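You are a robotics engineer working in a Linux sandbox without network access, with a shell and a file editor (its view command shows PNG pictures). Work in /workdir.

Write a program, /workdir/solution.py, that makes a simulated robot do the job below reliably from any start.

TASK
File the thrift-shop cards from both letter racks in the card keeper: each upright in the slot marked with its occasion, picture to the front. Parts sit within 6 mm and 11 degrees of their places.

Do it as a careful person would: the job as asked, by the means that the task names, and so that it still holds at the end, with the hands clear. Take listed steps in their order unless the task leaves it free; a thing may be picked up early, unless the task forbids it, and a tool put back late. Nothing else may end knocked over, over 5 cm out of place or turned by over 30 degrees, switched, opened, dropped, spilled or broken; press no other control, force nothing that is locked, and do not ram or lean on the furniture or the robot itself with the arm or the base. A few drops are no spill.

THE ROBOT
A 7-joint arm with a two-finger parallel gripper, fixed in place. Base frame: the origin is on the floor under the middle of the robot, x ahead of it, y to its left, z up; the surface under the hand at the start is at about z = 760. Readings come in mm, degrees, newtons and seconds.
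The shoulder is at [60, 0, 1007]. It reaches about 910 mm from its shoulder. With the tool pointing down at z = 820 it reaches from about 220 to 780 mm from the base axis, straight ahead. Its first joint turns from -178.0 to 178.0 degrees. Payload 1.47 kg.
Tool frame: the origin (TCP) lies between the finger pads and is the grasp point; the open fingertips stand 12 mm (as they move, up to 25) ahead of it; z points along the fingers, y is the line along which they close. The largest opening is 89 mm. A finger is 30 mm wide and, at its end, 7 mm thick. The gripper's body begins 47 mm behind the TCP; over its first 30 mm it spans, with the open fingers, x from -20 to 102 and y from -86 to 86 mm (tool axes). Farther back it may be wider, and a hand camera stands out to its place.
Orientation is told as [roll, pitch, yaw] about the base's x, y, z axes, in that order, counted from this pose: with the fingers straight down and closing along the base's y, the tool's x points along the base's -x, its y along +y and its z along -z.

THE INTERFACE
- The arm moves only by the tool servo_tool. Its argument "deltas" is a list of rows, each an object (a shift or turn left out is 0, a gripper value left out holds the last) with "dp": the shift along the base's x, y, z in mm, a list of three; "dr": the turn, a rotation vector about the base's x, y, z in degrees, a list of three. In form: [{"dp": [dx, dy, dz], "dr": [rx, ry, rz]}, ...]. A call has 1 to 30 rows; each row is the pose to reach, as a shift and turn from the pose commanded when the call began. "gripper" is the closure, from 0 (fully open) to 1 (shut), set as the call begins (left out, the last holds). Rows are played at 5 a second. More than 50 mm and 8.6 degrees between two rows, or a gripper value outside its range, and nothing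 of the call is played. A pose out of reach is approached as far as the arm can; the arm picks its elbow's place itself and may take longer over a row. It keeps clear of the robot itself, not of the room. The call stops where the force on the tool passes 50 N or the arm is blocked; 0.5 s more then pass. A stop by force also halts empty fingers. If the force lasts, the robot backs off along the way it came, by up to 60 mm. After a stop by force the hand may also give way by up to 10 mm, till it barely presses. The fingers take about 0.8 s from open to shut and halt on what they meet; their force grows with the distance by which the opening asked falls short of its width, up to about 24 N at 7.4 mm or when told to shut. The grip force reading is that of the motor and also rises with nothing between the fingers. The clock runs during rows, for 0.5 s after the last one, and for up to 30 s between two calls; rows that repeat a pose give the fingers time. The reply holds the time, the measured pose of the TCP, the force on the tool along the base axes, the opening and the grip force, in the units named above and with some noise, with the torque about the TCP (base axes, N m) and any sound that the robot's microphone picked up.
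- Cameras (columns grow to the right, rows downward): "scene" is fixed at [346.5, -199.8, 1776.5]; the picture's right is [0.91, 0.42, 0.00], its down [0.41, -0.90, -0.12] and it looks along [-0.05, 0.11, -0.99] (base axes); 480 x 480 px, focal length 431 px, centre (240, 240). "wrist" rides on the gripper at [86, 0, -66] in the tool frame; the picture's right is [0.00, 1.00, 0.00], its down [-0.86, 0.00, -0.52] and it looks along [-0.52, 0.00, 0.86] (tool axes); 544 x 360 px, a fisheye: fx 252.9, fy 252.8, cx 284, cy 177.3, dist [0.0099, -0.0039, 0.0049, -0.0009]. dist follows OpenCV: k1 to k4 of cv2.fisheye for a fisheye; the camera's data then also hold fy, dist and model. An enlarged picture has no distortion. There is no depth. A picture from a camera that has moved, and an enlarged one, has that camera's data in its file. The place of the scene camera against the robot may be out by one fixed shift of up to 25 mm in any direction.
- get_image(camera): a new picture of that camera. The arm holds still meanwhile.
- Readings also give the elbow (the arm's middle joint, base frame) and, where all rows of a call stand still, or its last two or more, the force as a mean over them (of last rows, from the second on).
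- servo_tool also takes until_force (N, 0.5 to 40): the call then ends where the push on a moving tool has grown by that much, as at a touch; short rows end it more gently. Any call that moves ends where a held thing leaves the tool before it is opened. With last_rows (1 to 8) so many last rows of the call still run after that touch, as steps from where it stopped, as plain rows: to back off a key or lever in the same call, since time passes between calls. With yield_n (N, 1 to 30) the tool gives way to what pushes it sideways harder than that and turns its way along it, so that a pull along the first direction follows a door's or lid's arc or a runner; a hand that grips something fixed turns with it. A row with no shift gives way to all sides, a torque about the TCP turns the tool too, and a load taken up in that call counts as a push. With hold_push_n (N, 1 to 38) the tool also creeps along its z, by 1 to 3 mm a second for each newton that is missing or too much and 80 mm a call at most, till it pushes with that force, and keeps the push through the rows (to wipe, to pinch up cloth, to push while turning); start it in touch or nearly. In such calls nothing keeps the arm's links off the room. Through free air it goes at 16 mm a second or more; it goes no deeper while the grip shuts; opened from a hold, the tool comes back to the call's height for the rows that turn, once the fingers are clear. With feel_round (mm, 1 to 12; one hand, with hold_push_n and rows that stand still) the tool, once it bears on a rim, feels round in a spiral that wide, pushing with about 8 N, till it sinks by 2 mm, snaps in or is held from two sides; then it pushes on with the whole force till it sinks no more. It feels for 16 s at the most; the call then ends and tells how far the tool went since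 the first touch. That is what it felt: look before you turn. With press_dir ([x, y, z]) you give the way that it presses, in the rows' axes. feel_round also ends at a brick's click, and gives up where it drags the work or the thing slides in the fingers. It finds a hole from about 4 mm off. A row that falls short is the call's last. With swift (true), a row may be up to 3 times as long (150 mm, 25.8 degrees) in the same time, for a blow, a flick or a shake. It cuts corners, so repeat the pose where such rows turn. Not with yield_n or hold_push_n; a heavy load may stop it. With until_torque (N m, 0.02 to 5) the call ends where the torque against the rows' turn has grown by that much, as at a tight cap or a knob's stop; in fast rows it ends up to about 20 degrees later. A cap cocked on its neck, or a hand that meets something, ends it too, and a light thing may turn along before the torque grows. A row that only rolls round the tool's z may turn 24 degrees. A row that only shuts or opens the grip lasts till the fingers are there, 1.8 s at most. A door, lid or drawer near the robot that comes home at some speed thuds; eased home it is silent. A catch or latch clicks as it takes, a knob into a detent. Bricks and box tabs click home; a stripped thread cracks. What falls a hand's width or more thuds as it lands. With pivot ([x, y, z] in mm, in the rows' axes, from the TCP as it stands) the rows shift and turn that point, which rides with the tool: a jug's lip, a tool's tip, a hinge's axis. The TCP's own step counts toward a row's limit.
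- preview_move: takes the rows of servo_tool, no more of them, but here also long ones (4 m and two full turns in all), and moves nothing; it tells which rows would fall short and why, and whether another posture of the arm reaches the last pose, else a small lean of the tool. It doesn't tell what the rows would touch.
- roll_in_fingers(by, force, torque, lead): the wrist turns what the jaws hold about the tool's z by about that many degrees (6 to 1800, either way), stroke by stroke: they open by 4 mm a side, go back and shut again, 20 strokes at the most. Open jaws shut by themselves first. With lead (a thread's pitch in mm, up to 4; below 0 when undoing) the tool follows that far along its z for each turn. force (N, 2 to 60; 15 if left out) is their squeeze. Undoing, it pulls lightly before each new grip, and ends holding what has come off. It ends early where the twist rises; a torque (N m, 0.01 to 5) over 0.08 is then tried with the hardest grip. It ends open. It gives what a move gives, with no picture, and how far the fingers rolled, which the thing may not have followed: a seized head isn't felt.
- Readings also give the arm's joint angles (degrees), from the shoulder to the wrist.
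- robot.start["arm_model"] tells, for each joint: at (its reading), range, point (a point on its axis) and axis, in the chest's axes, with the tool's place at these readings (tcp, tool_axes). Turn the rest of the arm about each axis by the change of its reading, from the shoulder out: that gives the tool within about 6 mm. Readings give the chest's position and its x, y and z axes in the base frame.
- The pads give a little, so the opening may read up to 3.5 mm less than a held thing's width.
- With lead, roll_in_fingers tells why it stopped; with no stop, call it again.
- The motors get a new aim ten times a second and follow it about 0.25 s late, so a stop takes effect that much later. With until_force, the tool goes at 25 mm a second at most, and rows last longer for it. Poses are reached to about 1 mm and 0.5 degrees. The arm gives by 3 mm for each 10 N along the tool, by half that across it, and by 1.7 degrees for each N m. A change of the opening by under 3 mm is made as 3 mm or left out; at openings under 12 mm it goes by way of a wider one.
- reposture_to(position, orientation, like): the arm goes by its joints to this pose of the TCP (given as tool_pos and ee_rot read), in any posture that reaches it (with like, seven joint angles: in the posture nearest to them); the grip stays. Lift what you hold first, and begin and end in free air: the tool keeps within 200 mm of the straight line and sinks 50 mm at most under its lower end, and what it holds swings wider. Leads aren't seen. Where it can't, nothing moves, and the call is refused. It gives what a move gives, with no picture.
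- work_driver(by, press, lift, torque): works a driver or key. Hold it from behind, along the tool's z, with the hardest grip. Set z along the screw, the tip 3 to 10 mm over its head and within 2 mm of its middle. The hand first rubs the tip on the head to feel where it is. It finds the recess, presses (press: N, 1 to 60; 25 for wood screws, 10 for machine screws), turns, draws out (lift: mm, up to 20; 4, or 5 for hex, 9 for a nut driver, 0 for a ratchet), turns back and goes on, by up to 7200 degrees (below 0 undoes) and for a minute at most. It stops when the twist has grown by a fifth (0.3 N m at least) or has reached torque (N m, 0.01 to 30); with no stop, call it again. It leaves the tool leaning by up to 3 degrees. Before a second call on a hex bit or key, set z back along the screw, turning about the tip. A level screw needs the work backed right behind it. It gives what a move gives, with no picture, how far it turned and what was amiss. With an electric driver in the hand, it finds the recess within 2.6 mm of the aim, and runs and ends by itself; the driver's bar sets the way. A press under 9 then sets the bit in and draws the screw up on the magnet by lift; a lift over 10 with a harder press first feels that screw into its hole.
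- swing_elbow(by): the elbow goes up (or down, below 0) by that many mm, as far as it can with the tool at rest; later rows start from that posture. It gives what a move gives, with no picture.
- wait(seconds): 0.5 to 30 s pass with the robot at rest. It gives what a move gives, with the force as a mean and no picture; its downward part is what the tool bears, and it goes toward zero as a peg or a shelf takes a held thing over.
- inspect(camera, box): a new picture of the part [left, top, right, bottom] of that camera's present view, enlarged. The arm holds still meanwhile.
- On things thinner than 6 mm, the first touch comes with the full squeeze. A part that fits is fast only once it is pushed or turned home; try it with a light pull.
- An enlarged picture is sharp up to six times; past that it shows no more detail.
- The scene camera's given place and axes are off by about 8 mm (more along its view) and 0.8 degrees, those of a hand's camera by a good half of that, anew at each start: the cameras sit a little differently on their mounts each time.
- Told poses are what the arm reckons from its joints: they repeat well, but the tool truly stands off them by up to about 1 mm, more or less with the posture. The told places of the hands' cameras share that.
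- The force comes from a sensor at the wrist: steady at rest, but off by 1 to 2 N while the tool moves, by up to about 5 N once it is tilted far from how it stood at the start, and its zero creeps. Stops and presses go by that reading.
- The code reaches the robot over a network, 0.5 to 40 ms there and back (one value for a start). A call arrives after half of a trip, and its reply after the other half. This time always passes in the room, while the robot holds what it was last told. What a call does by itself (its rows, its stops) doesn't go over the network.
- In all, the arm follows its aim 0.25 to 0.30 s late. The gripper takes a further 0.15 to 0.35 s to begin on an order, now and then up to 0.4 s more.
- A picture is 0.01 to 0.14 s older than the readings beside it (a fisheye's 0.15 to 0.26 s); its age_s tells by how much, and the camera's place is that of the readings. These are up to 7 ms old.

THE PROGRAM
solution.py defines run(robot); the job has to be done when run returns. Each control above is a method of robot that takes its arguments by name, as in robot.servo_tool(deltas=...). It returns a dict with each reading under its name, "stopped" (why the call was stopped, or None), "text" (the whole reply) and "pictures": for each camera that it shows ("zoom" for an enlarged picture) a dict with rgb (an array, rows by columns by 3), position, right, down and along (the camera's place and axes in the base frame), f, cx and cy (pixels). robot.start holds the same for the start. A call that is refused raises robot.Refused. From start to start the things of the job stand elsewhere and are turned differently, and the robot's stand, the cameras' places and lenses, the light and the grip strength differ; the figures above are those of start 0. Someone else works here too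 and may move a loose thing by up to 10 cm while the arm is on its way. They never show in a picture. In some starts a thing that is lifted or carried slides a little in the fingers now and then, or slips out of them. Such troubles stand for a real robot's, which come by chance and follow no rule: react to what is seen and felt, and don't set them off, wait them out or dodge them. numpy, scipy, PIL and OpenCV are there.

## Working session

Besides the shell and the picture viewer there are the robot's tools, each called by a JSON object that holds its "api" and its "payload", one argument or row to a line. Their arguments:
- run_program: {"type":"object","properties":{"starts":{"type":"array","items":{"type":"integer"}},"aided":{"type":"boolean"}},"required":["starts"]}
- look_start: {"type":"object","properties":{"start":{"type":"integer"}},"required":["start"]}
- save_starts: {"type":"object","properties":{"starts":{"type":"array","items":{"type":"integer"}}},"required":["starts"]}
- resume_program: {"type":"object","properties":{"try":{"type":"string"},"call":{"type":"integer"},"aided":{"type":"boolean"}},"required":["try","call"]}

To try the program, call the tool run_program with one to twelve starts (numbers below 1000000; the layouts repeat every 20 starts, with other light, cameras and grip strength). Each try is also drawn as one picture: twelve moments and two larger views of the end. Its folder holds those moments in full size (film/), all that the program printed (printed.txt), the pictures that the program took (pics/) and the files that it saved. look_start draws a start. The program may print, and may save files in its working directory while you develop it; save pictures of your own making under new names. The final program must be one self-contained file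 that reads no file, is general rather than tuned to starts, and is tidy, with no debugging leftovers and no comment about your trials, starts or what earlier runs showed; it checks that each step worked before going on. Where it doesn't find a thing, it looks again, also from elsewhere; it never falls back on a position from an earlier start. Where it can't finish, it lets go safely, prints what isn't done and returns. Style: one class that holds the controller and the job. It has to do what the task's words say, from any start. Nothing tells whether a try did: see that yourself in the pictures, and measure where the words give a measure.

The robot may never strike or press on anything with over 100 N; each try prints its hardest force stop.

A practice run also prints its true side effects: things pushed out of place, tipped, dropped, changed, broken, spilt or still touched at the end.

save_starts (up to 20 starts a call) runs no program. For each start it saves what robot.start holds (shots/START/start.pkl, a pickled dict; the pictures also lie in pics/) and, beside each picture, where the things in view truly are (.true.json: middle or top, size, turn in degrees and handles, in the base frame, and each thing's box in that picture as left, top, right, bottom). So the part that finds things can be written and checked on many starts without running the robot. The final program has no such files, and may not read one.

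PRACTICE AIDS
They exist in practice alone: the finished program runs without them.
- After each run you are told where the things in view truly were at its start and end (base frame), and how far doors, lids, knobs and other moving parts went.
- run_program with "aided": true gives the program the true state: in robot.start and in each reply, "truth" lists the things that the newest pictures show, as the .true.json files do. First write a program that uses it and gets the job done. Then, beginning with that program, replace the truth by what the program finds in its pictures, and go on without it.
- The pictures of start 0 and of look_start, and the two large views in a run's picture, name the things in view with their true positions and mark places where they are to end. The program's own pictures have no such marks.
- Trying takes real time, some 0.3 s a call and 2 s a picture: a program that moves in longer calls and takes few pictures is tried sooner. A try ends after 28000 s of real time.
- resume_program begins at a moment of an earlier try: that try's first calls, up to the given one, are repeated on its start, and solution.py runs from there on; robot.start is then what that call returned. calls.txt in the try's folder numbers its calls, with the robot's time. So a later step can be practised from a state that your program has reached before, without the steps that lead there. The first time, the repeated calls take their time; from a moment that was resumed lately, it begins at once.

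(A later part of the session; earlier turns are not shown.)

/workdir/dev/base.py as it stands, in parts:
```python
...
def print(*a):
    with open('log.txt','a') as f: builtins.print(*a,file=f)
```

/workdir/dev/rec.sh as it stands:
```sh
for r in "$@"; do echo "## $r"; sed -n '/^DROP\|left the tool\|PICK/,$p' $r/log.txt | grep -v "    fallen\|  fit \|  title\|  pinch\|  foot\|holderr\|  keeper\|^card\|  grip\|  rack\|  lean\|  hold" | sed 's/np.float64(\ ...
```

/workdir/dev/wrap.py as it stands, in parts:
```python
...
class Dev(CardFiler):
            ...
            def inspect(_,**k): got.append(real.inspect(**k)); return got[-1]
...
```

{"api": "run_program", "payload": {
  "starts": [41,43,44,46,47,50],
  "aided": true
}}

```text
start 41: the program ran to its end; ended at 1195 s after 701 calls; force stops 0; side effects: none; picture: runs/015_start41/film.png
truly, at the start (base frame, mm): small halloween card middle [377.0, 229.0, 829.0], turned -96.0 degrees; small thank-you card middle [407.0, 225.0, 835.0], turned -96.0 degrees; small new home card middle [437.0, 222.0, 841.0], turned -96.0 degrees; small christmas card middle [467.0, 218.0, 847.0], turned -96.0 degrees; small new baby card middle [497.0, 215.0, 853.0], turned -96.0 degrees; small valentine card middle [527.0, 212.0, 859.0], turned -96.0 degrees; small wedding card middle [387.0, -303.0, 829.0], turned -88.0 degrees; small good luck card middle [417.0, -302.0, 835.0], turned -88.0 degrees; small birthday card middle [447.0, -301.0, 841.0], turned -88.0 degrees; small easter card middle [477.0, -300.0, 847.0], turned -88.0 degrees; small get-well card middle [507.0, -299.0, 853.0], turned -88.0 degrees; card keeper middle [480.0, -40.0, 776.0], turned -90.0 degrees; short letter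 rack middle [441.0, -301.0, 786.0], turned -88.0 degrees
truly, at the end (base frame, mm): small halloween card middle [437.0, -92.0, 831.0], turned -90.0 degrees; small thank-you card middle [470.0, 11.0, 831.0], turned -90.0 degrees; small new home card middle [411.0, 47.0, 835.0], turned -78.0 degrees; small christmas card middle [467.0, 218.0, 847.0], turned -96.0 degrees; small new baby card middle [497.0, 215.0, 853.0], turned -96.0 degrees; small valentine card middle [527.0, 212.0, 859.0], turned -96.0 degrees; small wedding card middle [387.0, -303.0, 829.0], turned -88.0 degrees; small good luck card middle [417.0, -302.0, 835.0], turned -88.0 degrees; small birthday card middle [447.0, -301.0, 841.0], turned -88.0 degrees; small easter card middle [477.0, -300.0, 847.0], turned -88.0 degrees; small get-well card middle [507.0, -301.0, 853.0], turned -88.0 degrees; card keeper middle [480.0, -40.0, 776.0], turned -90.0 degrees; short letter rack middle [441.0, -301.0, 786.0], turned -88.0 degrees; front leaf of the bethlehem card middle [762.0, -189.0, 772.0], turned to -0.0 degrees (shut 0.0, open 180.0); front leaf of the gold-bordered star card middle [785.0, -132.0, 768.0], turned to -0.0 degrees (shut 0.0, open 180.0); front leaf of the navy silent night card middle [803.0, -133.0, 769.0], turned to -0.0 degrees (shut 0.0, open 180.0)
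truly, parts that move: front leaf of the gold-bordered star card turns from 0 (shut) to 180 (open) degrees: -0 at the start, -0 to -0 on the way, -0 at the end; front leaf of the bethlehem card turns from 0 (shut) to 180 (open) degrees: -0 at the start, -0 to -0 on the way, -0 at the end; front leaf of the navy silent night card turns from 0 (shut) to 180 (open) degrees: -0 at the start, -0 to -0 on the way, -0 at the end; journal cover turns from 0 (shut) to 192 (open) degrees: -0 at the start, -0 to -0 on the way, -0 at the end; front leaf of the blue best-wishes card turns from 0 (shut) to 180 (open) degrees: -0 at the start, -0 to -0 on the way, -0 at the end; front leaf of the blue holy night card turns from 0 (shut) to 180 (open) degrees: 0.1 at the start, 0.1 to 0.1 on the way, 0.1 at the end

start 43: the program ran to its end; ended at 462 s after 268 calls; force stops 0; side effects: none; picture: runs/015_start43/film.png
truly, at the start (base frame, mm): small halloween card middle [353.0, 269.0, 829.0], turned -77.0 degrees; small thank-you card middle [383.0, 276.0, 835.0], turned -77.0 degrees; small new home card middle [412.0, 283.0, 841.0], turned -77.0 degrees; small christmas card middle [441.0, 290.0, 847.0], turned -77.0 degrees; small new baby card middle [470.0, 296.0, 853.0], turned -77.0 degrees; small valentine card middle [500.0, 303.0, 859.0], turned -77.0 degrees; small wedding card middle [355.0, -256.0, 829.0], turned -97.0 degrees; small good luck card middle [385.0, -260.0, 835.0], turned -97.0 degrees; small birthday card middle [415.0, -263.0, 841.0], turned -97.0 degrees; small easter card middle [444.0, -267.0, 847.0], turned -97.0 degrees; small get-well card middle [474.0, -271.0, 853.0], turned -97.0 degrees; short letter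 rack middle [409.0, -263.0, 786.0], turned -97.0 degrees; card keeper middle [480.0, 10.0, 776.0], turned -90.0 degrees; journal cover middle [632.0, -435.0, 799.0], turned to -0.0 degrees (shut 0.0, open 192.0); brown junk journal middle [638.0, -442.0, 779.0], turned -102.0 degrees; front leaf of the bethlehem card middle [762.0, -139.0, 772.0], turned to -0.0 degrees (shut 0.0, open 180.0)
truly, at the end (base frame, mm): small halloween card middle [353.0, 269.0, 829.0], turned -77.0 degrees; small thank-you card middle [383.0, 276.0, 835.0], turned -77.0 degrees; small new home card middle [412.0, 283.0, 841.0], turned -77.0 degrees; small christmas card middle [441.0, 290.0, 847.0], turned -77.0 degrees; small new baby card middle [470.0, 296.0, 853.0], turned -77.0 degrees; small valentine card middle [500.0, 303.0, 859.0], turned -77.0 degrees; small wedding card middle [528.0, 63.0, 831.0], turned -90.0 degrees; small good luck card middle [498.0, -41.0, 831.0], turned -90.0 degrees; small birthday card middle [438.0, 63.0, 831.0], turned -90.0 degrees; small easter card middle [444.0, -267.0, 847.0], turned -97.0 degrees; small get-well card middle [474.0, -271.0, 853.0], turned -97.0 degrees; card keeper middle [480.0, 10.0, 776.0], turned -90.0 degrees; long letter rack middle [421.0, 285.0, 789.0], turned -77.0 degrees; short letter rack middle [409.0, -263.0, 786.0], turned -97.0 degrees
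truly, parts that move: journal cover turns from 0 (shut) to 192 (open) degrees: -0 at the start, -0 to -0 on the way, -0 at the end; front leaf of the bethlehem card turns from 0 (shut) to 180 (open) degrees: -0 at the start, -0 to -0 on the way, -0 at the end; front leaf of the gold-bordered star card turns from 0 (shut) to 180 (open) degrees: -0 at the start, -0 to -0 on the way, -0 at the end; front leaf of the navy silent night card turns from 0 (shut) to 180 (open) degrees: -0 at the start, -0 to -0 on the way, -0 at the end; front leaf of the blue best-wishes card turns from 0 (shut) to 180 (open) degrees: -0 at the start, -0 to -0 on the way, -0 at the end

start 44: the program ran to its end; ended at 315 s after 193 calls; force stops 0; side effects: none; picture: runs/015_start44/film.png
truly, at the start (base frame, mm): small halloween card middle [356.0, 308.0, 829.0], turned -87.0 degrees; small thank-you card middle [386.0, 309.0, 835.0], turned -87.0 degrees; small new home card middle [416.0, 311.0, 841.0], turned -87.0 degrees; small christmas card middle [446.0, 312.0, 847.0], turned -87.0 degrees; small new baby card middle [476.0, 314.0, 853.0], turned -87.0 degrees; small valentine card middle [506.0, 315.0, 859.0], turned -87.0 degrees; small wedding card middle [376.0, -209.0, 829.0], turned -85.0 degrees; small good luck card middle [406.0, -206.0, 835.0], turned -85.0 degrees; small birthday card middle [436.0, -203.0, 841.0], turned -85.0 degrees; small easter card middle [466.0, -201.0, 847.0], turned -85.0 degrees; small get-well card middle [496.0, -198.0, 853.0], turned -85.0 degrees; long letter rack middle [425.0, 311.0, 789.0], turned -87.0 degrees; card keeper middle [480.0, 60.0, 776.0], turned -90.0 degrees; white coffee mug middle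 [772.0, 245.0, 820.0], turned -83.0 degrees
truly, at the end (base frame, mm): small halloween card middle [356.0, 308.0, 829.0], turned -87.0 degrees; small thank-you card middle [386.0, 309.0, 835.0], turned -87.0 degrees; small new home card middle [416.0, 311.0, 841.0], turned -87.0 degrees; small christmas card middle [446.0, 312.0, 847.0], turned -87.0 degrees; small new baby card middle [476.0, 314.0, 853.0], turned -87.0 degrees; small valentine card middle [506.0, 315.0, 859.0], turned -87.0 degrees; small wedding card middle [525.0, 114.0, 831.0], turned -90.0 degrees; small good luck card middle [495.0, 8.0, 831.0], turned -90.0 degrees; small birthday card middle [428.0, 113.0, 831.0], turned -90.0 degrees; small easter card middle [406.0, 8.0, 831.0], turned -90.0 degrees; small get-well card middle [496.0, -198.0, 853.0], turned -85.0 degrees; card keeper middle [479.0, 60.0, 776.0], turned -90.0 degrees; short letter rack middle [430.0, -204.0, 786.0], turned -85.0 degrees; long letter rack middle [425.0, 311.0, 789.0], turned -87.0 degrees
truly, parts that move: front leaf of the bethlehem card turns from 0 (shut) to 180 (open) degrees: -0 at the start, -0 to -0 on the way, -0 at the end; front leaf of the gold-bordered star card turns from 0 (shut) to 180 (open) degrees: -0 at the start, -0 to -0 on the way, -0 at the end; front leaf of the navy silent night card turns from 0 (shut) to 180 (open) degrees: -0 at the start, -0 to -0 on the way, -0 at the end; journal cover turns from 0 (shut) to 192 (open) degrees: -0 at the start, -0 to -0 on the way, -0 at the end; front leaf of the blue best-wishes card turns from 0 (shut) to 180 (open) degrees: -0 at the start, -0 to -0 on the way, -0 at the end

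start 46: the program ran to its end; ended at 488 s after 274 calls; force stops 0; side effects: none; picture: runs/015_start46/film.png
truly, at the start (base frame, mm): small halloween card middle [406.0, 187.0, 829.0], turned -98.0 degrees; small thank-you card middle [436.0, 182.0, 835.0], turned -98.0 degrees; small new home card middle [466.0, 178.0, 841.0], turned -98.0 degrees; small christmas card middle [495.0, 174.0, 847.0], turned -98.0 degrees; small new baby card middle [525.0, 170.0, 853.0], turned -98.0 degrees; small valentine card middle [555.0, 165.0, 859.0], turned -98.0 degrees; small wedding card middle [371.0, -364.0, 829.0], turned -90.0 degrees; small good luck card middle [401.0, -364.0, 835.0], turned -90.0 degrees; small birthday card middle [431.0, -364.0, 841.0], turned -90.0 degrees; small easter card middle [461.0, -364.0, 847.0], turned -90.0 degrees; small get-well card middle [491.0, -363.0, 853.0], turned -90.0 degrees; short letter rack middle [425.0, -364.0, 786.0], turned -90.0 degrees; card keeper middle [480.0, -90.0, 776.0], turned -90.0 degrees; front leaf of the bethlehem card middle [762.0, -239.0, 772.0], turned to -0.0 degrees (shut 0.0, open 180.0)
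truly, at the end (base frame, mm): small halloween card middle [437.0, -144.0, 831.0], turned -90.0 degrees; small thank-you card middle [467.0, -38.0, 831.0], turned -90.0 degrees; small new home card middle [527.0, -142.0, 831.0], turned -90.0 degrees; small christmas card middle [407.0, -37.0, 831.0], turned -90.0 degrees; small new baby card middle [557.0, -37.0, 831.0], turned -90.0 degrees; small valentine card middle [555.0, 165.0, 859.0], turned -98.0 degrees; small wedding card middle [371.0, -364.0, 829.0], turned -90.0 degrees; small good luck card middle [401.0, -364.0, 835.0], turned -90.0 degrees; small birthday card middle [431.0, -364.0, 841.0], turned -90.0 degrees; small easter card middle [461.0, -364.0, 847.0], turned -90.0 degrees; small get-well card middle [491.0, -363.0, 853.0], turned -90.0 degrees; card keeper middle [480.0, -90.0, 776.0], turned -90.0 degrees; long letter rack middle [475.0, 177.0, 789.0], turned -98.0 degrees; white coffee mug middle [772.0, 95.0, 820.0], turned -83.0 degrees; front leaf of the gold-bordered star card middle [785.0, -182.0, 768.0], turned to -0.0 degrees (shut 0.0, open 180.0); red coaster middle [775.0, 114.0, 762.0], turned -90.0 degrees
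truly, parts that move: front leaf of the bethlehem card turns from 0 (shut) to 180 (open) degrees: -0 at the start, -0 to -0 on the way, -0 at the end; front leaf of the gold-bordered star card turns from 0 (shut) to 180 (open) degrees: -0 at the start, -0 to -0 on the way, -0 at the end; front leaf of the navy silent night card turns from 0 (shut) to 180 (open) degrees: -0 at the start, -0 to -0 on the way, -0 at the end; journal cover turns from 0 (shut) to 192 (open) degrees: -0 at the start, -0 to -0 on the way, -0 at the end; front leaf of the blue best-wishes card turns from 0 (shut) to 180 (open) degrees: -0 at the start, -0 to -0 on the way, -0 at the end; flap of the cream envelope turns from 0 (shut) to 180 (open) degrees: 0.3 at the start, 0.3 to 0.3 on the way, 0.3 at the end

start 47: the program ran to its end; ended at 598 s after 327 calls; force stops 0; side effects: none; picture: runs/015_start47/film.png
truly, at the start (base frame, mm): small halloween card middle [89.0, 482.0, 829.0], turned -45.0 degrees; small thank-you card middle [110.0, 504.0, 835.0], turned -45.0 degrees; small new home card middle [132.0, 525.0, 841.0], turned -45.0 degrees; small christmas card middle [153.0, 546.0, 847.0], turned -45.0 degrees; small new baby card middle [174.0, 568.0, 853.0], turned -45.0 degrees; small valentine card middle [195.0, 589.0, 859.0], turned -45.0 degrees; small wedding card middle [485.0, 135.0, 829.0], turned -45.0 degrees; small good luck card middle [507.0, 156.0, 835.0], turned -45.0 degrees; small birthday card middle [528.0, 177.0, 841.0], turned -45.0 degrees; small easter card middle [549.0, 198.0, 847.0], turned -45.0 degrees; small get-well card middle [570.0, 219.0, 853.0], turned -45.0 degrees; short letter rack middle [524.0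, 173.0, 786.0], turned -45.0 degrees; card keeper middle [368.0, 382.0, 776.0], turned -45.0 degrees
truly, at the end (base frame, mm): small halloween card middle [89.0, 482.0, 829.0], turned -45.0 degrees; small thank-you card middle [110.0, 504.0, 835.0], turned -45.0 degrees; small new home card middle [132.0, 525.0, 841.0], turned -45.0 degrees; small christmas card middle [153.0, 546.0, 847.0], turned -45.0 degrees; small new baby card middle [174.0, 568.0, 853.0], turned -45.0 degrees; small valentine card middle [195.0, 589.0, 859.0], turned -45.0 degrees; small wedding card middle [474.0, 331.0, 792.0], turned -64.0 degrees; small good luck card middle [507.0, 156.0, 835.0], turned -45.0 degrees; small birthday card middle [528.0, 177.0, 841.0], turned -45.0 degrees; small easter card middle [549.0, 198.0, 847.0], turned -45.0 degrees; small get-well card middle [570.0, 219.0, 853.0], turned -45.0 degrees; card keeper middle [368.0, 382.0, 776.0], turned -45.0 degrees; short letter rack middle [524.0, 173.0, 786.0], turned -45.0 degrees; front leaf of the bethlehem card middle [673.0, 476.0, 772.0], turned to -0.0 degrees (shut 0.0, open 180.0); bethlehem card middle [673.0, 476.0, 771.0], turned 46.0 degrees; front leaf of the gold-bordered star card middle [648.0, 533.0, 768.0], turned to -0.0 degrees (shut 0.0, open 180.0)
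truly, parts that move: front leaf of the gold-bordered star card turns from 0 (shut) to 180 (open) degrees: -0 at the start, -0 to -0 on the way, -0 at the end; front leaf of the bethlehem card turns from 0 (shut) to 180 (open) degrees: -0 at the start, -0 to -0 on the way, -0 at the end; front leaf of the navy silent night card turns from 0 (shut) to 180 (open) degrees: -0 at the start, -0 to -0 on the way, -0 at the end; journal cover turns from 0 (shut) to 192 (open) degrees: -0 at the start, -0 to -0 on the way, -0 at the end; front leaf of the blue best-wishes card turns from 0 (shut) to 180 (open) degrees: -0 at the start, -0 to -0 on the way, -0 at the end; front leaf of the blue holy night card turns from 0 (shut) to 180 (open) degrees: 0.1 at the start, 0.1 to 0.1 on the way, 0.1 at the end; flap of the cream envelope turns from 0 (shut) to 180 (open) degrees: 0.3 at the start, 0.3 to 0.3 on the way, 0.3 at the end

start 50: the program ran to its end; ended at 702 s after 442 calls; force stops 0; side effects: none; picture: runs/015_start50/film.png
truly, at the start (base frame, mm): small halloween card middle [155.0, 576.0, 829.0], turned -39.0 degrees; small thank-you card middle [173.0, 599.0, 835.0], turned -39.0 degrees; small new home card middle [192.0, 623.0, 841.0], turned -39.0 degrees; small christmas card middle [211.0, 646.0, 847.0], turned -39.0 degrees; small new baby card middle [230.0, 669.0, 853.0], turned -39.0 degrees; small valentine card middle [248.0, 693.0, 859.0], turned -39.0 degrees; small wedding card middle [543.0, 185.0, 829.0], turned -43.0 degrees; small good luck card middle [564.0, 207.0, 835.0], turned -43.0 degrees; small birthday card middle [584.0, 229.0, 841.0], turned -43.0 degrees; small easter card middle [604.0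, 251.0, 847.0], turned -43.0 degrees; small get-well card middle [625.0, 273.0, 853.0], turned -43.0 degrees; short letter rack middle [580.0, 225.0, 786.0], turned -43.0 degrees; card keeper middle [438.0, 453.0, 776.0], turned -45.0 degrees
truly, at the end (base frame, mm): small halloween card middle [155.0, 576.0, 829.0], turned -39.0 degrees; small thank-you card middle [173.0, 599.0, 835.0], turned -39.0 degrees; small new home card middle [192.0, 623.0, 841.0], turned -39.0 degrees; small christmas card middle [211.0, 646.0, 847.0], turned -39.0 degrees; small new baby card middle [230.0, 669.0, 853.0], turned -39.0 degrees; small valentine card middle [248.0, 693.0, 859.0], turned -39.0 degrees; small wedding card middle [434.0, 524.0, 831.0], turned -45.0 degrees; small good luck card middle [487.0, 428.0, 831.0], turned -45.0 degrees; small birthday card middle [372.0, 459.0, 831.0], turned -45.0 degrees; small easter card middle [425.0, 364.0, 831.0], turned -45.0 degrees; small get-well card middle [575.0, 218.0, 799.0], turned -42.0 degrees; short letter rack middle [581.0, 226.0, 786.0], turned -42.0 degrees; journal cover middle [861.0, 246.0, 799.0], turned to -0.0 degrees (shut 0.0, open 192.0); card keeper middle [438.0, 453.0, 776.0], turned -45.0 degrees; brown junk journal middle [870.0, 245.0, 779.0], turned -57.0 degrees
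truly, parts that move: front leaf of the gold-bordered star card turns from 0 (shut) to 180 (open) degrees: -0 at the start, -0 to -0 on the way, -0 at the end; front leaf of the bethlehem card turns from 0 (shut) to 180 (open) degrees: -0 at the start, -0 to -0 on the way, -0 at the end; front leaf of the navy silent night card turns from 0 (shut) to 180 (open) degrees: -0 at the start, -0 to -0 on the way, -0 at the end; journal cover turns from 0 (shut) to 192 (open) degrees: -0 at the start, -0 to -0 on the way, -0 at the end; front leaf of the blue best-wishes card turns from 0 (shut) to 180 (open) degrees: -0 at the start, -0 to -0 on the way, -0 at the end
```

```bash
cd /workdir; bash dev/rec.sh runs/015_*
```

```text
## runs/015_start41
DROP 3 new home leg 1 3 8 time 166.3
  FILED new home False [ -8.  193.5] 90 [791.0, 793.0] bias None
find_fallen new home 173.7 [ 461.24   38.08 1105.19]
  FALLEN new home true [ 37.02 140.08  -0.49] 90 err [ 0.9   2.56 -1.34] 91.6
    plan {'merit': 5.9, 'angle': 45, 'depth': 24, 'room': 4.6, 'scoop': 45} 45 [494.37  -8.4  768.19  -0.32]
    depth [0.53]
find_fallen new home 288.3 [497.5  -91.85 922.34]
  FALLEN new home true [ 17.96 -28.03  39.51] 110 err [ 1.06  0.47 -1.61] 109.3
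    plan {'merit': 11.8, 'angle': 90, 'depth': 24, 'room': 9.3, 'scoop': 0} 45 [ 553.77 -113.73  768.19   -0.32]
    depth [-2.21]
find_fallen new home 385.1 [557.43 -50.82 890.72]
  FALLEN new home true [ 77.28 -83.7   40.51] 68 err [ 1.08 -0.06 -2.86] 67.9
    plan {'merit': 11.9, 'angle': 75, 'depth': 33, 'room': 9.9, 'scoop': 0} 45 [ 553.77 -113.73  768.19   -0.32]
    depth [-1.4]
find_fallen new home 479.6 [557.29 -41.11 872.55]
  FALLEN new home true [ 82.28 -83.67  40.51] 68 err [ 1.45  0.47 -1.18] 67.0
    plan {'merit': 11.3, 'angle': 30, 'depth': 33, 'room': 10.0, 'scoop': 0} 0 [523.9  -91.62 768.19  -0.32]
  STOP 573.3 [524.2, -132.7, 903.1] {'until_force': 2.5}  11
    depth [18.17]
  STOP 588.1 [523.8, -131.0, 903.6] {'until_force': 2.5}  10
    depth [19.25]
  STOP 602.4 [523.6, -136.5, 907.4] {'until_force': 2.5}  8
    depth [22.98]
  STOP 616.4 [524.1, -127.9, 910.7] {'until_force': 2.5}  7
    depth [26.43]
  STOP 630.7 [523.4, -139.1, 907.6] {'until_force': 2.5}  8
    depth [22.82]
    depth [-0.82]
  FILED new home False [-115.   135.5] 68 [768.0, 898.0] bias None
find_fallen new home 665.2 [408.76  68.67 954.56]
  FALLEN new home true [-69.66  81.48  40.51] 68 err [-0.47  0.46  1.08] 67.9
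    plan {'merit': 11.3, 'angle': 30, 'depth': 33, 'room': 8.7, 'scoop': 0} 0 [523.9  -91.62 768.19  -0.32]
  STOP 745.4 [524.2, -133.7, 904.5] {'until_force': 2.5}  10
    depth [20.08]
  STOP 762.0 [524.0, -130.5, 909.3] {'until_force': 2.5}  8
    depth [24.81]
  STOP 776.1 [523.3, -136.7, 909.4] {'until_force': 2.5}  7
    depth [24.76]
  STOP 790.1 [524.0, -127.7, 911.2] {'until_force': 2.5}  7
    depth [26.78]
  STOP 805.5 [524.7, -139.8, 909.2] {'until_force': 2.5}  7
    depth [24.93]
    depth [0.45]
  FILED new home False [-114.   135.5] 68 [768.0, 898.0] bias None
find_fallen new home 840.7 [408.76  68.67 955.82]
  FALLEN new home true [-68.66  81.48  40.51] 68 err [-1.19  0.78  1.93] 68.0
    plan {'merit': 11.3, 'angle': 30, 'depth': 33, 'room': 7.6, 'scoop': 0} 0 [523.9  -91.62 768.19  -0.32]
  STOP 918.6 [523.7, -134.4, 903.8] {'until_force': 2.5}  11
    depth [19.02]
  STOP 933.9 [523.4, -131.0, 909.2] {'until_force': 2.5}  8
    depth [24.56]
  STOP 948.6 [524.6, -136.0, 904.5] {'until_force': 2.5}  10
    depth [19.79]
  STOP 964.9 [523.4, -127.7, 911.9] {'until_force': 2.5}  6
    depth [27.19]
  STOP 979.0 [524.0, -140.2, 910.0] {'until_force': 2.5}  7
    depth [25.65]
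    depth [0.66]
  FILED new home False [-114.   139.5] 65 [768.0, 902.0] bias None
find_fallen new home 1013.1 [408.76  68.67 956.03]
  FALLEN new home true [-68.68  85.48  42.51] 65 err [-1.4   0.37  1.6 ] 64.8
    plan {'merit': 11.4, 'angle': 30, 'depth': 33, 'room': 10.0, 'scoop': 0} 0 [523.9  -91.62 768.19  -0.32]
  STOP 1102.0 [524.1, -132.9, 902.9] {'until_force': 2.5}  11
    depth [18.26]
  STOP 1116.2 [523.6, -131.2, 909.5] {'until_force': 2.5}  8
    depth [25.23]
  STOP 1131.0 [523.9, -135.9, 904.5] {'until_force': 2.5}  10
    depth [19.79]
  STOP 1145.1 [522.7, -128.3, 910.4] {'until_force': 2.5}  7
    depth [26.36]
  STOP 1159.3 [524.1, -140.0, 909.9] {'until_force': 2.5}  7
    depth [25.19]
    depth [0.65]
  FILED new home False [-114.   139.5] 65 [768.0, 902.0] bias None
RETRIEVE new home False 1193.3
done 2 1194.5
## runs/015_start43
DROP 3 birthday leg 2 0 2 time 165.9
  FILED birthday False [-60.   -2.5] 114 [760.0, 812.0] bias None
find_fallen birthday 173.2 [ 436.04   62.94 1104.91]
  FALLEN birthday true [-106.04   49.51   -6.21] 114 err [-0.01  0.33 -0.57] 113.6
    plan {'merit': 4.0, 'angle': 90, 'depth': 16, 'room': 1.7, 'scoop': 45} 45 [406.02  41.02 767.91  -0.05]
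  STOP 240.3 [361.5, 13.4, 792.6] {'until_force': 3}  11
  PICK failed 243.8
find_fallen birthday 246.1 [375.53  60.33 786.22]
  FALLEN birthday true [-106.04   49.51   -6.21] 114 err [ 0.37  0.27 -0.72] 113.6
    plan {'merit': 4.2, 'angle': 90, 'depth': 16, 'room': 1.8, 'scoop': 45} 45 [406.06  84.9  767.91  -0.05]
  STOP 356.1 [405.9, 68.8, 899.2] {'until_force': 2.5}  14
    depth [11.73]
find_fallen birthday 364.7 [409.6   37.52 931.26]
  FALLEN birthday true [-70.07  87.54  42.79] 65 err [ 0.48 -0.44 -0.22] 64.6
    plan {'merit': 9.0, 'angle': 30, 'depth': 24, 'room': 7.2, 'scoop': 0} 0 [436.04  62.94 767.91  -0.05]
    depth [0.46]
  FILED birthday True [3.  0.5] 2 [768.0, 895.0] bias None
RETRIEVE birthday True 460.4
done 3 462.4
## runs/015_start44
DROP 4 easter leg 2 0 3 time 210.4
  FILED easter False [36.  79.5] 23 [783.0, 916.0] bias None
find_fallen easter 217.6 [ 429.29   37.17 1105.16]
  FALLEN easter true [-38.29  26.49  56.54] 23 err [-0.01  0.38  0.82] 23.6
    plan {'merit': 11.2, 'angle': 45, 'depth': 33, 'room': 5.2, 'scoop': 0} 0 [404.29   8.01 768.16  -0.  ]
    depth [0.4]
  FILED easter True [2.  0.5] 1 [768.0, 895.0] bias None
RETRIEVE easter True 312.6
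done 4 314.6
## runs/015_start46
DROP 5 new baby leg 2 2 3 time 261.0
  FILED new baby False [67.   1.5] 106 [760.0, 796.0] bias None
find_fallen new baby 268.4 [ 554.94  -35.69 1105.19]
  FALLEN new baby true [142.06  51.8  -14.49] 106 err [-1.39  0.73  0.35] 105.7
    plan {'merit': 4.6, 'angle': 105, 'depth': 16, 'room': 2.8, 'scoop': 45} 60 [554.95 -37.99 768.19   0.34]
    depth [1.54]
find_fallen new baby 379.6 [558.21   0.45 911.48]
  FALLEN new baby true [80.86 19.16 40.51] 67 err [ 0.52 -1.23 -1.28] 67.0
    plan {'merit': 11.1, 'angle': 30, 'depth': 24, 'room': 5.0, 'scoop': 0} 0 [554.94 -35.69 768.19   0.34]
    depth [0.05]
  FILED new baby True [2.  0.5] 2 [768.0, 895.0] bias None
RETRIEVE new baby True 486.0
done 5 488.0
## runs/015_start47
DROP 1 wedding leg 1 6 8 time 65.7
  FILED wedding False [  -8.23 -117.55] 90 [792.0, 793.0] bias None
find_fallen wedding 73.0 [ 342.93  406.92 1105.01]
  FALLEN wedding true [ 37.23 -65.27  -0.31] 90 err [ 0.25 -0.44  0.23] 89.8
    plan {'merit': 2.1, 'angle': -90, 'depth': 16, 'room': 1.6, 'scoop': 45} 45 [292.84 350.92 768.01  44.8 ]
  PICK failed 142.7
find_fallen wedding 144.9 [440.46 361.84 791.73]
  STOP 146.7 [444.6, 462.7, 1083.3] {'gripper': 0.0} None
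  STOP 147.6 [443.9, 461.7, 1082.4] {'gripper': 0.0} None
  STOP 148.3 [444.4, 460.8, 1082.6] {'gripper': 0.0} None
  STOP 149.2 [443.9, 460.0, 1081.8] {'gripper': 0.0} None
  STOP 150.0 [441.9, 459.3, 1080.9] {'gripper': 0.0} None
  STOP 150.8 [440.6, 457.8, 1079.8] {'gripper': 0.0} None
  STOP 151.9 [439.1, 448.3, 1079.1] {'gripper': 0.0} None
  STOP 152.9 [438.2, 440.7, 1078.7] {'gripper': 0.0} None
  FALLEN wedding true [ 33.75 -80.14  -0.31] 90 err [0.53 0.06 0.51] 89.1
    plan {'merit': 4.2, 'angle': -90, 'depth': 16, 'room': 3.7, 'scoop': 45} 45 [292.84 350.92 768.01  44.8 ]
  PICK failed 217.9
find_fallen wedding 220.2 [448.38 349.37 791.48]
  STOP 221.9 [467.2, 448.5, 1083.5] {'gripper': 0.0} None
  STOP 222.7 [467.4, 447.3, 1083.4] {'gripper': 0.0} None
  STOP 223.5 [467.6, 446.7, 1082.5] {'gripper': 0.0} None
  STOP 224.4 [463.3, 445.2, 1081.3] {'gripper': 0.0} None
  STOP 225.2 [461.0, 443.0, 1080.7] {'gripper': 0.0} None
  STOP 226.0 [459.1, 442.4, 1081.0] {'gripper': 0.0} None
  STOP 227.1 [456.7, 429.9, 1079.8] {'gripper': 0.0} None
  FALLEN wedding true [ 33.06 -85.09  -0.31] 90 err [0.16 0.12 0.5 ] 89.9
    plan {'merit': 3.9, 'angle': -90, 'depth': 16, 'room': 3.4, 'scoop': 45} 45 [292.84 350.92 768.01  44.8 ]
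  PICK failed 294.5
find_fallen wedding 296.7 [451.35 345.37 791.85]
  STOP 298.5 [476.6, 443.6, 1082.8] {'gripper': 0.0} None
  STOP 299.3 [477.0, 442.5, 1083.0] {'gripper': 0.0} None
  STOP 300.1 [477.2, 441.7, 1082.6] {'gripper': 0.0} None
  STOP 301.3 [474.6, 441.0, 1082.3] {'gripper': 0.0} None
  STOP 302.1 [469.7, 438.6, 1081.1] {'gripper': 0.0} None
  STOP 303.3 [463.1, 434.2, 1081.0] {'gripper': 0.0} None
  FALLEN wedding true [ 31.67 -92.16  -0.31] 90 err [0.3  0.14 0.57] 90.6
    plan {'merit': 3.4, 'angle': -90, 'depth': 16, 'room': 2.9, 'scoop': 45} 45 [292.84 350.92 768.01  44.8 ]
  PICK failed 377.6
find_fallen wedding 382.1 [455.43 339.39 791.7 ]
  STOP 383.4 [487.9, 436.3, 1083.2] {'gripper': 0.0} None
  STOP 384.2 [487.5, 435.3, 1083.1] {'gripper': 0.0} None
  STOP 385.1 [488.1, 434.1, 1082.1] {'gripper': 0.0} None
  STOP 385.9 [483.1, 432.4, 1081.9] {'gripper': 0.0} None
  STOP 386.7 [478.5, 429.7, 1080.7] {'gripper': 0.0} None
  FALLEN wedding true [ 30.27 -97.83  -0.31] 90 err [ 0.46  0.07 -0.23] 90.5
    drag [-9.73 22.99  1.32]
find_fallen wedding 454.8 [457.74 333.99 791.54]
  FALLEN wedding true [ 34.49 -90.74  -0.31] 90 err [ 0.09  0.15 -0.45] 90.4
    plan {'merit': 2.1, 'angle': -90, 'depth': 16, 'room': 1.6, 'scoop': 45} 45 [292.84 350.92 768.01  44.8 ]
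  PICK failed 528.6
find_fallen wedding 530.8 [455.52 341.96 791.92]
  STOP 532.5 [494.7, 435.9, 1083.3] {'gripper': 0.0} None
  STOP 533.4 [494.3, 434.6, 1082.2] {'gripper': 0.0} None
  STOP 534.1 [494.1, 433.6, 1081.5] {'gripper': 0.0} None
  FALLEN wedding true [  28.18 -107.03   -0.31] 90 err [ 0.95 -0.18  0.85] 89.6
    drag [22.52 10.85  0.18]
RETRIEVE wedding False 596.5
done 0 597.7
## runs/015_start50
DROP 5 get-well leg 0 2 3 time 255.1
  FILED get-well False [ -82.18 -314.84] 100 [788.0, 811.0] bias None
find_fallen get-well 263.2 [ 623.57  271.3  1105.23]
  FALLEN get-well true [ -69.05 -261.09    6.47] 100 err [ 0.87 -0.24 -0.46] 99.3
    drag [-16.69 -18.16  -4.05]
find_fallen get-well 330.9 [576.38 220.08 799.94]
  FALLEN get-well true [ -69.76 -261.79    6.47] 100 err [ 1.47  0.36 -1.43] 99.5
    drag [-16.64 -18.2   -4.14]
find_fallen get-well 395.0 [576.52 220.11 800.68]
  FALLEN get-well true [ -69.76 -261.79    6.47] 100 err [ 1.42  0.2  -1.06] 99.5
    drag [-16.65 -18.18  -4.14]
find_fallen get-well 459.8 [576.39 219.74 800.58]
  FALLEN get-well true [ -70.46 -261.08    6.47] 100 err [ 1.17 -0.64 -1.23] 99.4
    drag [-16.61 -18.23  -4.06]
find_fallen get-well 524.0 [576.16 219.33 800.36]
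  FALLEN get-well true [ -70.46 -261.08    6.47] 100 err [ 1.04 -0.85 -0.95] 99.3
    drag [-16.63 -18.23  -4.03]
find_fallen get-well 581.3 [576.14 219.   800.18]
  FALLEN get-well true [ -71.17 -261.79    6.47] 100 err [ 1.03 -0.1  -1.71] 99.1
    drag [-16.57 -18.3   -3.97]
find_fallen get-well 642.4 [576.09 219.07 800.29]
  FALLEN get-well true [ -71.17 -261.79    6.47] 100 err [ 0.95 -0.25 -0.97] 99.2
    drag [-16.58 -18.28  -4.  ]
RETRIEVE get-well False 700.7
done 4 701.9
```

```bash
cd /workdir
cat > dev/mv.sh <<'E'
awk -v a=$2 -v b=$3 '$1>=a && $1<=b' $1/moves.txt | sed "s/'until_force'/uf/; s/'gripper': \(....\)[0-9]*/g\1/; s/err \[[^]]*\] \[[^]]*\]//; s/stopped in row//; s/; the commanded.*//; s/: the force on the tool changed by as much as was asked//" | cut -c1-${4:-200}
E
bash dev/mv.sh runs/015_start50 305 332; echo; bash dev/mv.sh runs/015_start47 125 150; echo;  bash dev/mv.sh runs/015_start41 540 577; ls runs/015_start41/film
```

```text
311.4 7 {g1.0} [584.3, 229.5, 1084.0] [0.1, -0.2, -45.0]  [0.0, 0.2, -0.8] 0.0 [48.6, 23.2, -34.5, 71.2, 12.8, 89.1, -118.9] 592 None
322.9 27 {uf: 4} [584.7, 228.6, 833.8] [0.1, -0.2, -45.0]  [0.1, -0.1, -0.6] 0.0 [49.6, 31.5, -30.3, 101.6, 19.4, 51.9, -124.0] 502 None
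324.8 13 {uf: 2} [584.3, 228.4, 827.2] [0.1, -0.2, -45.0]  [-0.3, -0.1, 0.4] 0.0 [49.3, 32.1, -29.8, 101.9, 19.7, 51.1, -124.2] 499  7
327.4 10 {'hold_push_n': 2.5} [568.4, 210.5, 822.9] [0.3, -0.1, -45.0]  [0.5, 0.8, 1.6] 0.0 [49.8, 28.6, -30.2, 108.1, 18.9, 47.9, -125.2] 477 None
329.7 9 {} [567.3, 210.1, 1082.9] [0.2, -0.2, -45.0]  [-0.1, 0.0, -0.8] 0.0 [50.3, 17.1, -34.5, 79.4, 9.5, 86.2, -118.6] 573 None
330.9 3 {} [568.6, 211.4, 1084.3] [0.1, -0.2, -45.0]  [-0.1, 0.1, -0.7] 0.0 [50.0, 17.6, -34.4, 78.5, 9.7, 86.7, -118.7] 573 None

132.5 27 {uf: 4} [437.9, 465.6, 837.9] [-42.3, 0.0, 43.7]  [0.3, 0.1, 0.5] 21.6 [69.9, 45.4, -7.3, 78.7, -35.2, 76.0, -144.8] 569 None
135.3 11 {uf: 3} [459.2, 443.9, 804.6] [-42.4, 0.0, 43.7]  [0.0, -0.1, -0.1] 21.6 [68.9, 46.6, -9.9, 82.9, -35.3, 69.7, -144.3] 557 None
136.9 5 {} [459.1, 443.9, 816.4] [-42.3, 0.0, 43.7]  [0.6, 0.0, 0.1] 21.6 [68.9, 45.4, -9.7, 82.9, -35.4, 70.7, -145.0] 557 None
138.7 4 {g1.0} [459.1, 444.0, 816.4] [-42.3, 0.0, 43.7]  [0.4, 0.2, 0.1] 0.0 [68.9, 45.4, -9.7, 82.9, -35.4, 70.7, -145.0] 557 None
140.5 4 {g0.85} [459.1, 444.0, 816.4] [-42.3, 0.0, 43.7]  [0.3, 0.1, 0.0] 12.8 [68.9, 45.4, -9.7, 82.9, -35.3, 70.7, -145.0] 557 None
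142.7 8 {} [438.0, 465.7, 849.8] [-42.3, 0.0, 43.7]  [0.2, -0.1, 0.2] 12.8 [70.8, 44.5, -8.6, 78.5, -34.3, 76.7, -145.9] 569 None
144.9 8 {} [438.3, 465.3, 1084.2] [-42.4, -0.3, 43.8]  [-0.4, -0.1, 0.3] 12.8 [70.8, 39.1, -7.8, 50.8, -35.6, 104.0, -164.2] 628 None
146.7 19 {g0.0} [444.6, 462.7, 1083.3] [-37.9, -0.3, 35.4]  [0.4, 0.0, 0.1] 88.8 [67.1, 55.4, -10.5, 20.8, -29.1, 117.9, -166.2] 630 None
147.6 18 {g0.0} [443.9, 461.7, 1082.4] [-37.6, -0.3, 34.8]  [0.7, 0.5, -0.2] 88.8 [67.3, 53.9, -10.9, 23.4, -28.3, 117.0, -165.1] 630 None
148.3 18 {g0.0} [444.4, 460.8, 1082.6] [-37.4, -0.3, 34.7]  [0.5, -0.1, 0.3] 88.8 [67.0, 54.7, -10.6, 21.9, -28.5, 117.7, -165.4] 630 None
149.2 17 {g0.0} [443.9, 460.0, 1081.8] [-37.0, -0.3, 34.2]  [0.4, 0.2, 0.3] 88.8 [66.4, 57.0, -10.4, 17.5, -28.3, 119.6, -165.9] 562 None
150.0 17 {g0.0} [441.9, 459.3, 1080.9] [-36.5, -0.4, 33.1]  [0.3, 0.6, 0.1] 88.8 [66.5, 55.0, -9.9, 21.0, -27.9, 118.7, -163.9] 562 None

540.1 18 {uf: 4} [565.1, -181.8, 926.8] [-0.2, 37.0, -90.9]  [-0.1, 0.1, 0.4] 9.9 [-68.1, 38.4, 47.8, 88.0, 6.4, 79.8, -114.5] 548 None
542.9 11 {uf: 3} [564.9, -154.9, 891.1] [-0.2, 37.0, -90.9]  [-0.4, 0.3, 0.3] 9.9 [-67.6, 38.1, 47.8, 95.1, 6.9, 72.6, -115.0] 525 None
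544.7 6 {} [552.7, -154.9, 892.5] [-0.2, 36.9, -90.9]  [-0.3, 0.3, 0.3] 9.9 [-69.7, 36.1, 48.4, 98.0, 7.9, 72.2, -116.2] 515 None
546.7 4 {g1.0} [553.1, -154.9, 892.5] [0.1, 37.0, -90.8]  [1.3, 0.4, 0.4] 1.3 [-69.8, 36.0, 48.5, 98.2, 8.0, 71.9, -116.4] 515 None
549.5 11 {uf: 8} [552.9, -154.9, 937.1] [-0.2, 36.9, -90.9]  [-0.5, 0.0, 0.2] 1.3 [-70.5, 32.8, 49.9, 94.9, 9.7, 77.6, -114.8] 526 None
551.3 6 {} [552.1, -154.7, 1084.7] [-0.2, 37.0, -90.9]  [-0.4, 0.1, 0.0] 1.3 [-69.7, 29.5, 53.5, 75.6, 11.9, 97.5, -106.4] 582 None
559.0 33 {} [522.8, -135.4, 1084.1] [0.2, -30.3, 89.6]  [-0.5, 0.3, 0.0] 1.3 [-71.3, 15.4, 49.3, 87.4, 16.4, 94.1, 68.0] 547 None
560.2 3 {} [524.2, -133.2, 1084.3] [-0.1, -29.9, 89.8]  [-0.4, 0.0, 0.2] 1.3 [-71.2, 15.0, 49.4, 87.7, 16.4, 93.6, 68.0] 547 None
561.4 3 {} [524.1, -132.5, 1060.3] [-0.1, -29.9, 89.7]  [-0.5, 0.1, 0.4] 1.3 [-71.2, 14.5, 48.8, 91.8, 16.7, 90.2, 66.4] 535 None
562.6 3 {} [524.2, -132.4, 1060.4] [-0.1, -29.9, 89.8]  [-0.2, 0.1, 0.4] 1.3 [-71.2, 14.5, 48.8, 91.8, 16.7, 90.2, 66.4] 535 None
567.6 22 {uf: 3} [523.8, -132.8, 964.6] [-0.1, -29.9, 89.7]  [-0.4, 0.1, 0.1] 1.3 [-69.2, 16.9, 46.1, 104.3, 15.7, 76.4, 61.8] 492 None
570.6 12 {uf: 3} [524.4, -132.8, 919.0] [-0.1, -29.9, 89.7]  [-0.5, 0.1, 0.4] 1.3 [-69.2, 20.7, 46.5, 108.4, 13.4, 69.6, 61.2] 477 None
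573.3 17 {uf: 2.5} [524.2, -132.7, 903.1] [0.0, -29.4, 89.8]  [-0.4, 0.2, 0.0] 1.3 [-68.3, 21.6, 45.7, 109.7, 12.6, 67.2, 61.0] 469  11
574.5 3 {} [523.9, -132.4, 918.5] [0.0, -29.7, 89.6]  [-0.1, 0.1, 0.1] 1.3 [-68.6, 20.3, 45.9, 108.6, 13.7, 69.5, 61.1] 476 None
576.3 6 {} [523.6, -132.9, 1061.0] [0.0, -29.7, 89.6]  [-0.2, -0.2, 0.1] 0.8 [-68.5, 13.6, 45.4, 91.8, 17.6, 90.5, 65.8] 535 None
00_0s.png
01_44s.png
02_83s.png
03_122s.png
04_172s.png
05_271s.png
06_365s.png
07_520s.png
08_733s.png
09_919s.png
10_1076s.png
11_1195s.png
```

View /workdir/runs/015_start41/film.png

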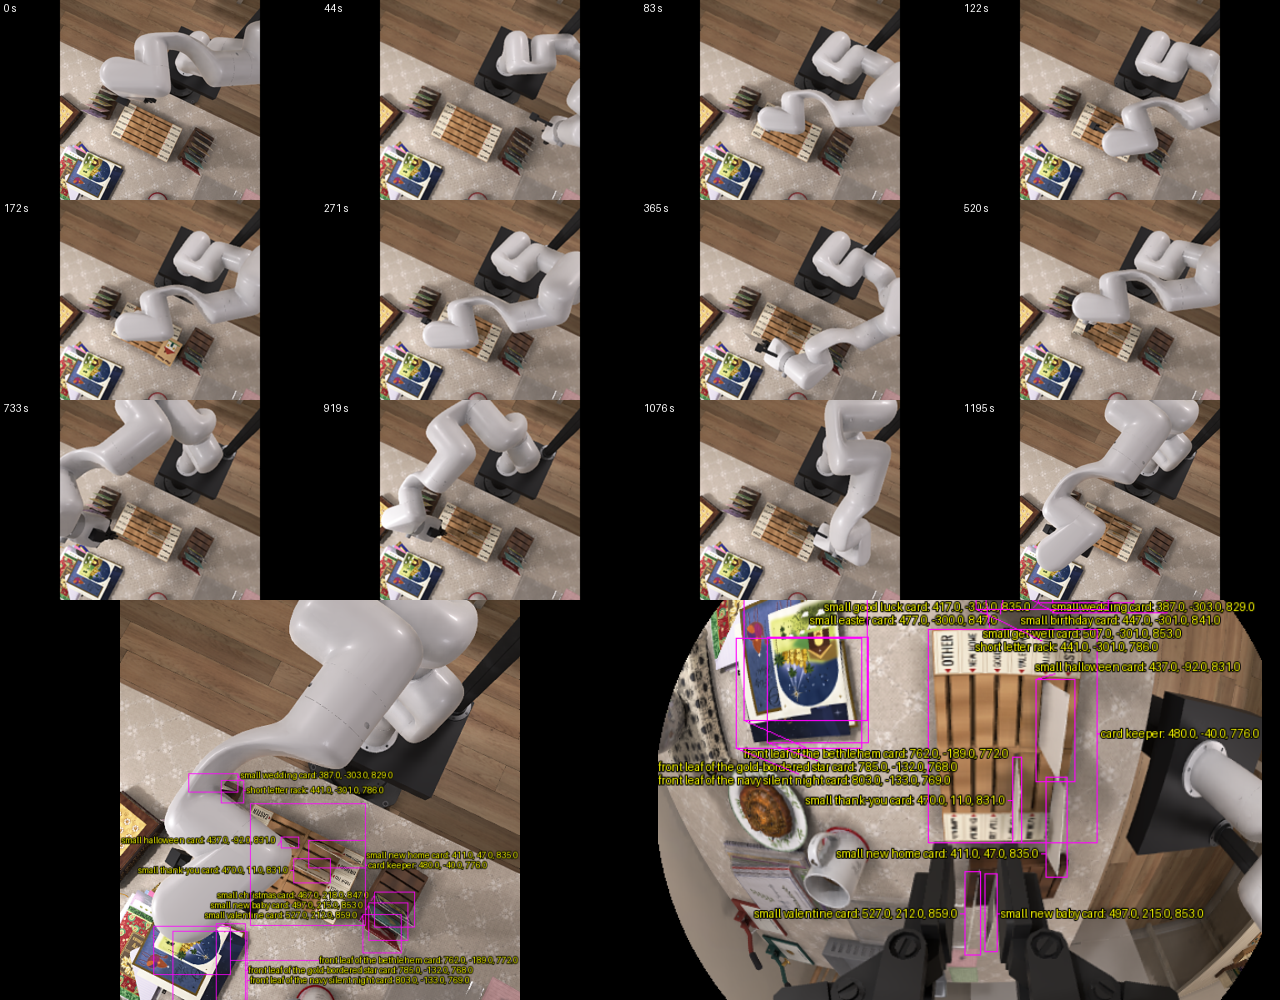

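```bash
cd /workdir; grep -n " 56[0-9]\.\| 57[0-3]\." runs/015_start41/calls.txt | cut -c1-100 | head; cat > solution.py <<'E'
def run(robot):
    import numpy as np
    def show():
        r=robot.get_image(camera='wrist')
        print(r['tool_pos'],r['ee_rot'])
        for t in r['truth']:
            if 'new home' in t['name'] or 'keeper' in t['name']: print(t)
    show()
    robot.inspect(camera='wrist',box=[200,40,380,300])
    robot.servo_tool(deltas=[{'dp':[0,0,-z]} for z in list(range(10,131,10))+[130]*3]); show()
    robot.inspect(camera='wrist',box=[200,40,380,300])
E
```

```text
353:353 560.2 s servo_tool
354:354 561.4 s servo_tool
355:355 562.6 s servo_tool
356:356 567.6 s servo_tool
357:357 570.6 s servo_tool
358:358 573.3 s servo_tool
```

{"api": "resume_program", "payload": {
  "try": "015_start41",
  "call": 355,
  "aided": true
}}

```text
start 41: the program crashed; ended at 563 s after 1 calls; force stops 0; side effects: haul new home is still touched; picture: runs/016_start41/film.png
truly, at the start (base frame, mm): small halloween card middle [377.0, 229.0, 829.0], turned -96.0 degrees; small thank-you card middle [407.0, 225.0, 835.0], turned -96.0 degrees; small new home card middle [437.0, 222.0, 841.0], turned -96.0 degrees; small christmas card middle [467.0, 218.0, 847.0], turned -96.0 degrees; small new baby card middle [497.0, 215.0, 853.0], turned -96.0 degrees; small valentine card middle [527.0, 212.0, 859.0], turned -96.0 degrees; small wedding card middle [387.0, -303.0, 829.0], turned -88.0 degrees; small good luck card middle [417.0, -302.0, 835.0], turned -88.0 degrees; small birthday card middle [447.0, -301.0, 841.0], turned -88.0 degrees; small easter card middle [477.0, -300.0, 847.0], turned -88.0 degrees; small get-well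 card middle [507.0, -299.0, 853.0], turned -88.0 degrees; card keeper middle [480.0, -40.0, 776.0], turned -90.0 degrees; short letter rack middle [441.0, -301.0, 786.0], turned -88.0 degrees
truly, at the end (base frame, mm): small halloween card middle [436.0, -92.0, 831.0], turned -90.0 degrees; small thank-you card middle [470.0, 11.0, 831.0], turned -90.0 degrees; small new home card middle [524.0, -91.0, 1007.0], turned -90.0 degrees; small christmas card middle [467.0, 218.0, 847.0], turned -96.0 degrees; small new baby card middle [497.0, 215.0, 853.0], turned -96.0 degrees; small valentine card middle [527.0, 212.0, 859.0], turned -96.0 degrees; small wedding card middle [387.0, -303.0, 829.0], turned -88.0 degrees; small good luck card middle [417.0, -302.0, 835.0], turned -88.0 degrees; small birthday card middle [447.0, -301.0, 841.0], turned -88.0 degrees; small easter card middle [477.0, -300.0, 847.0], turned -88.0 degrees; small get-well card middle [507.0, -299.0, 853.0], turned -88.0 degrees; card keeper middle [480.0, -40.0, 776.0], turned -90.0 degrees; short letter rack middle [441.0, -301.0, 786.0], turned -88.0 degrees; front leaf of the bethlehem card middle [762.0, -189.0, 772.0], turned to -0.0 degrees (shut 0.0, open 180.0); bethlehem card middle [762.0, -189.0, 771.0], turned 1.0 degrees; front leaf of the gold-bordered star card middle [785.0, -132.0, 768.0], turned to -0.0 degrees (shut 0.0, open 180.0)
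truly, parts that move: front leaf of the gold-bordered star card turns from 0 (shut) to 180 (open) degrees: -0 at the start, -0 to -0 on the way, -0 at the end; front leaf of the bethlehem card turns from 0 (shut) to 180 (open) degrees: -0 at the start, -0 to -0 on the way, -0 at the end; front leaf of the navy silent night card turns from 0 (shut) to 180 (open) degrees: -0 at the start, -0 to -0 on the way, -0 at the end; journal cover turns from 0 (shut) to 192 (open) degrees: -0 at the start, -0 to -0 on the way, -0 at the end; front leaf of the blue best-wishes card turns from 0 (shut) to 180 (open) degrees: -0 at the start, -0 to -0 on the way, -0 at the end; front leaf of the blue holy night card turns from 0 (shut) to 180 (open) degrees: 0.1 at the start, 0.1 to 0.1 on the way, 0.1 at the end
Traceback (most recent call last):
  File "solution.py", line 8, in run
    show()
    ~~~~^^
  File "solution.py", line 5, in show
    print(r['tool_pos'],r['ee_rot'])
          ~^^^^^^^^^^^^
KeyError: 'tool_pos'
```

```bash
cd /workdir; sed -i "s/        print(r\['tool_pos'\],r\['ee_rot'\])//" solution.py; cat >> solution.py <<'E'
    r=robot.servo_tool(deltas=[{'dp':[0,0,-z]} for z in list(range(2,41,2))],until_force=2.5); print(r['text'][:500]); show()
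    robot.inspect(camera='wrist',box=[200,40,380,300])
E
```

```text
(no output)
```

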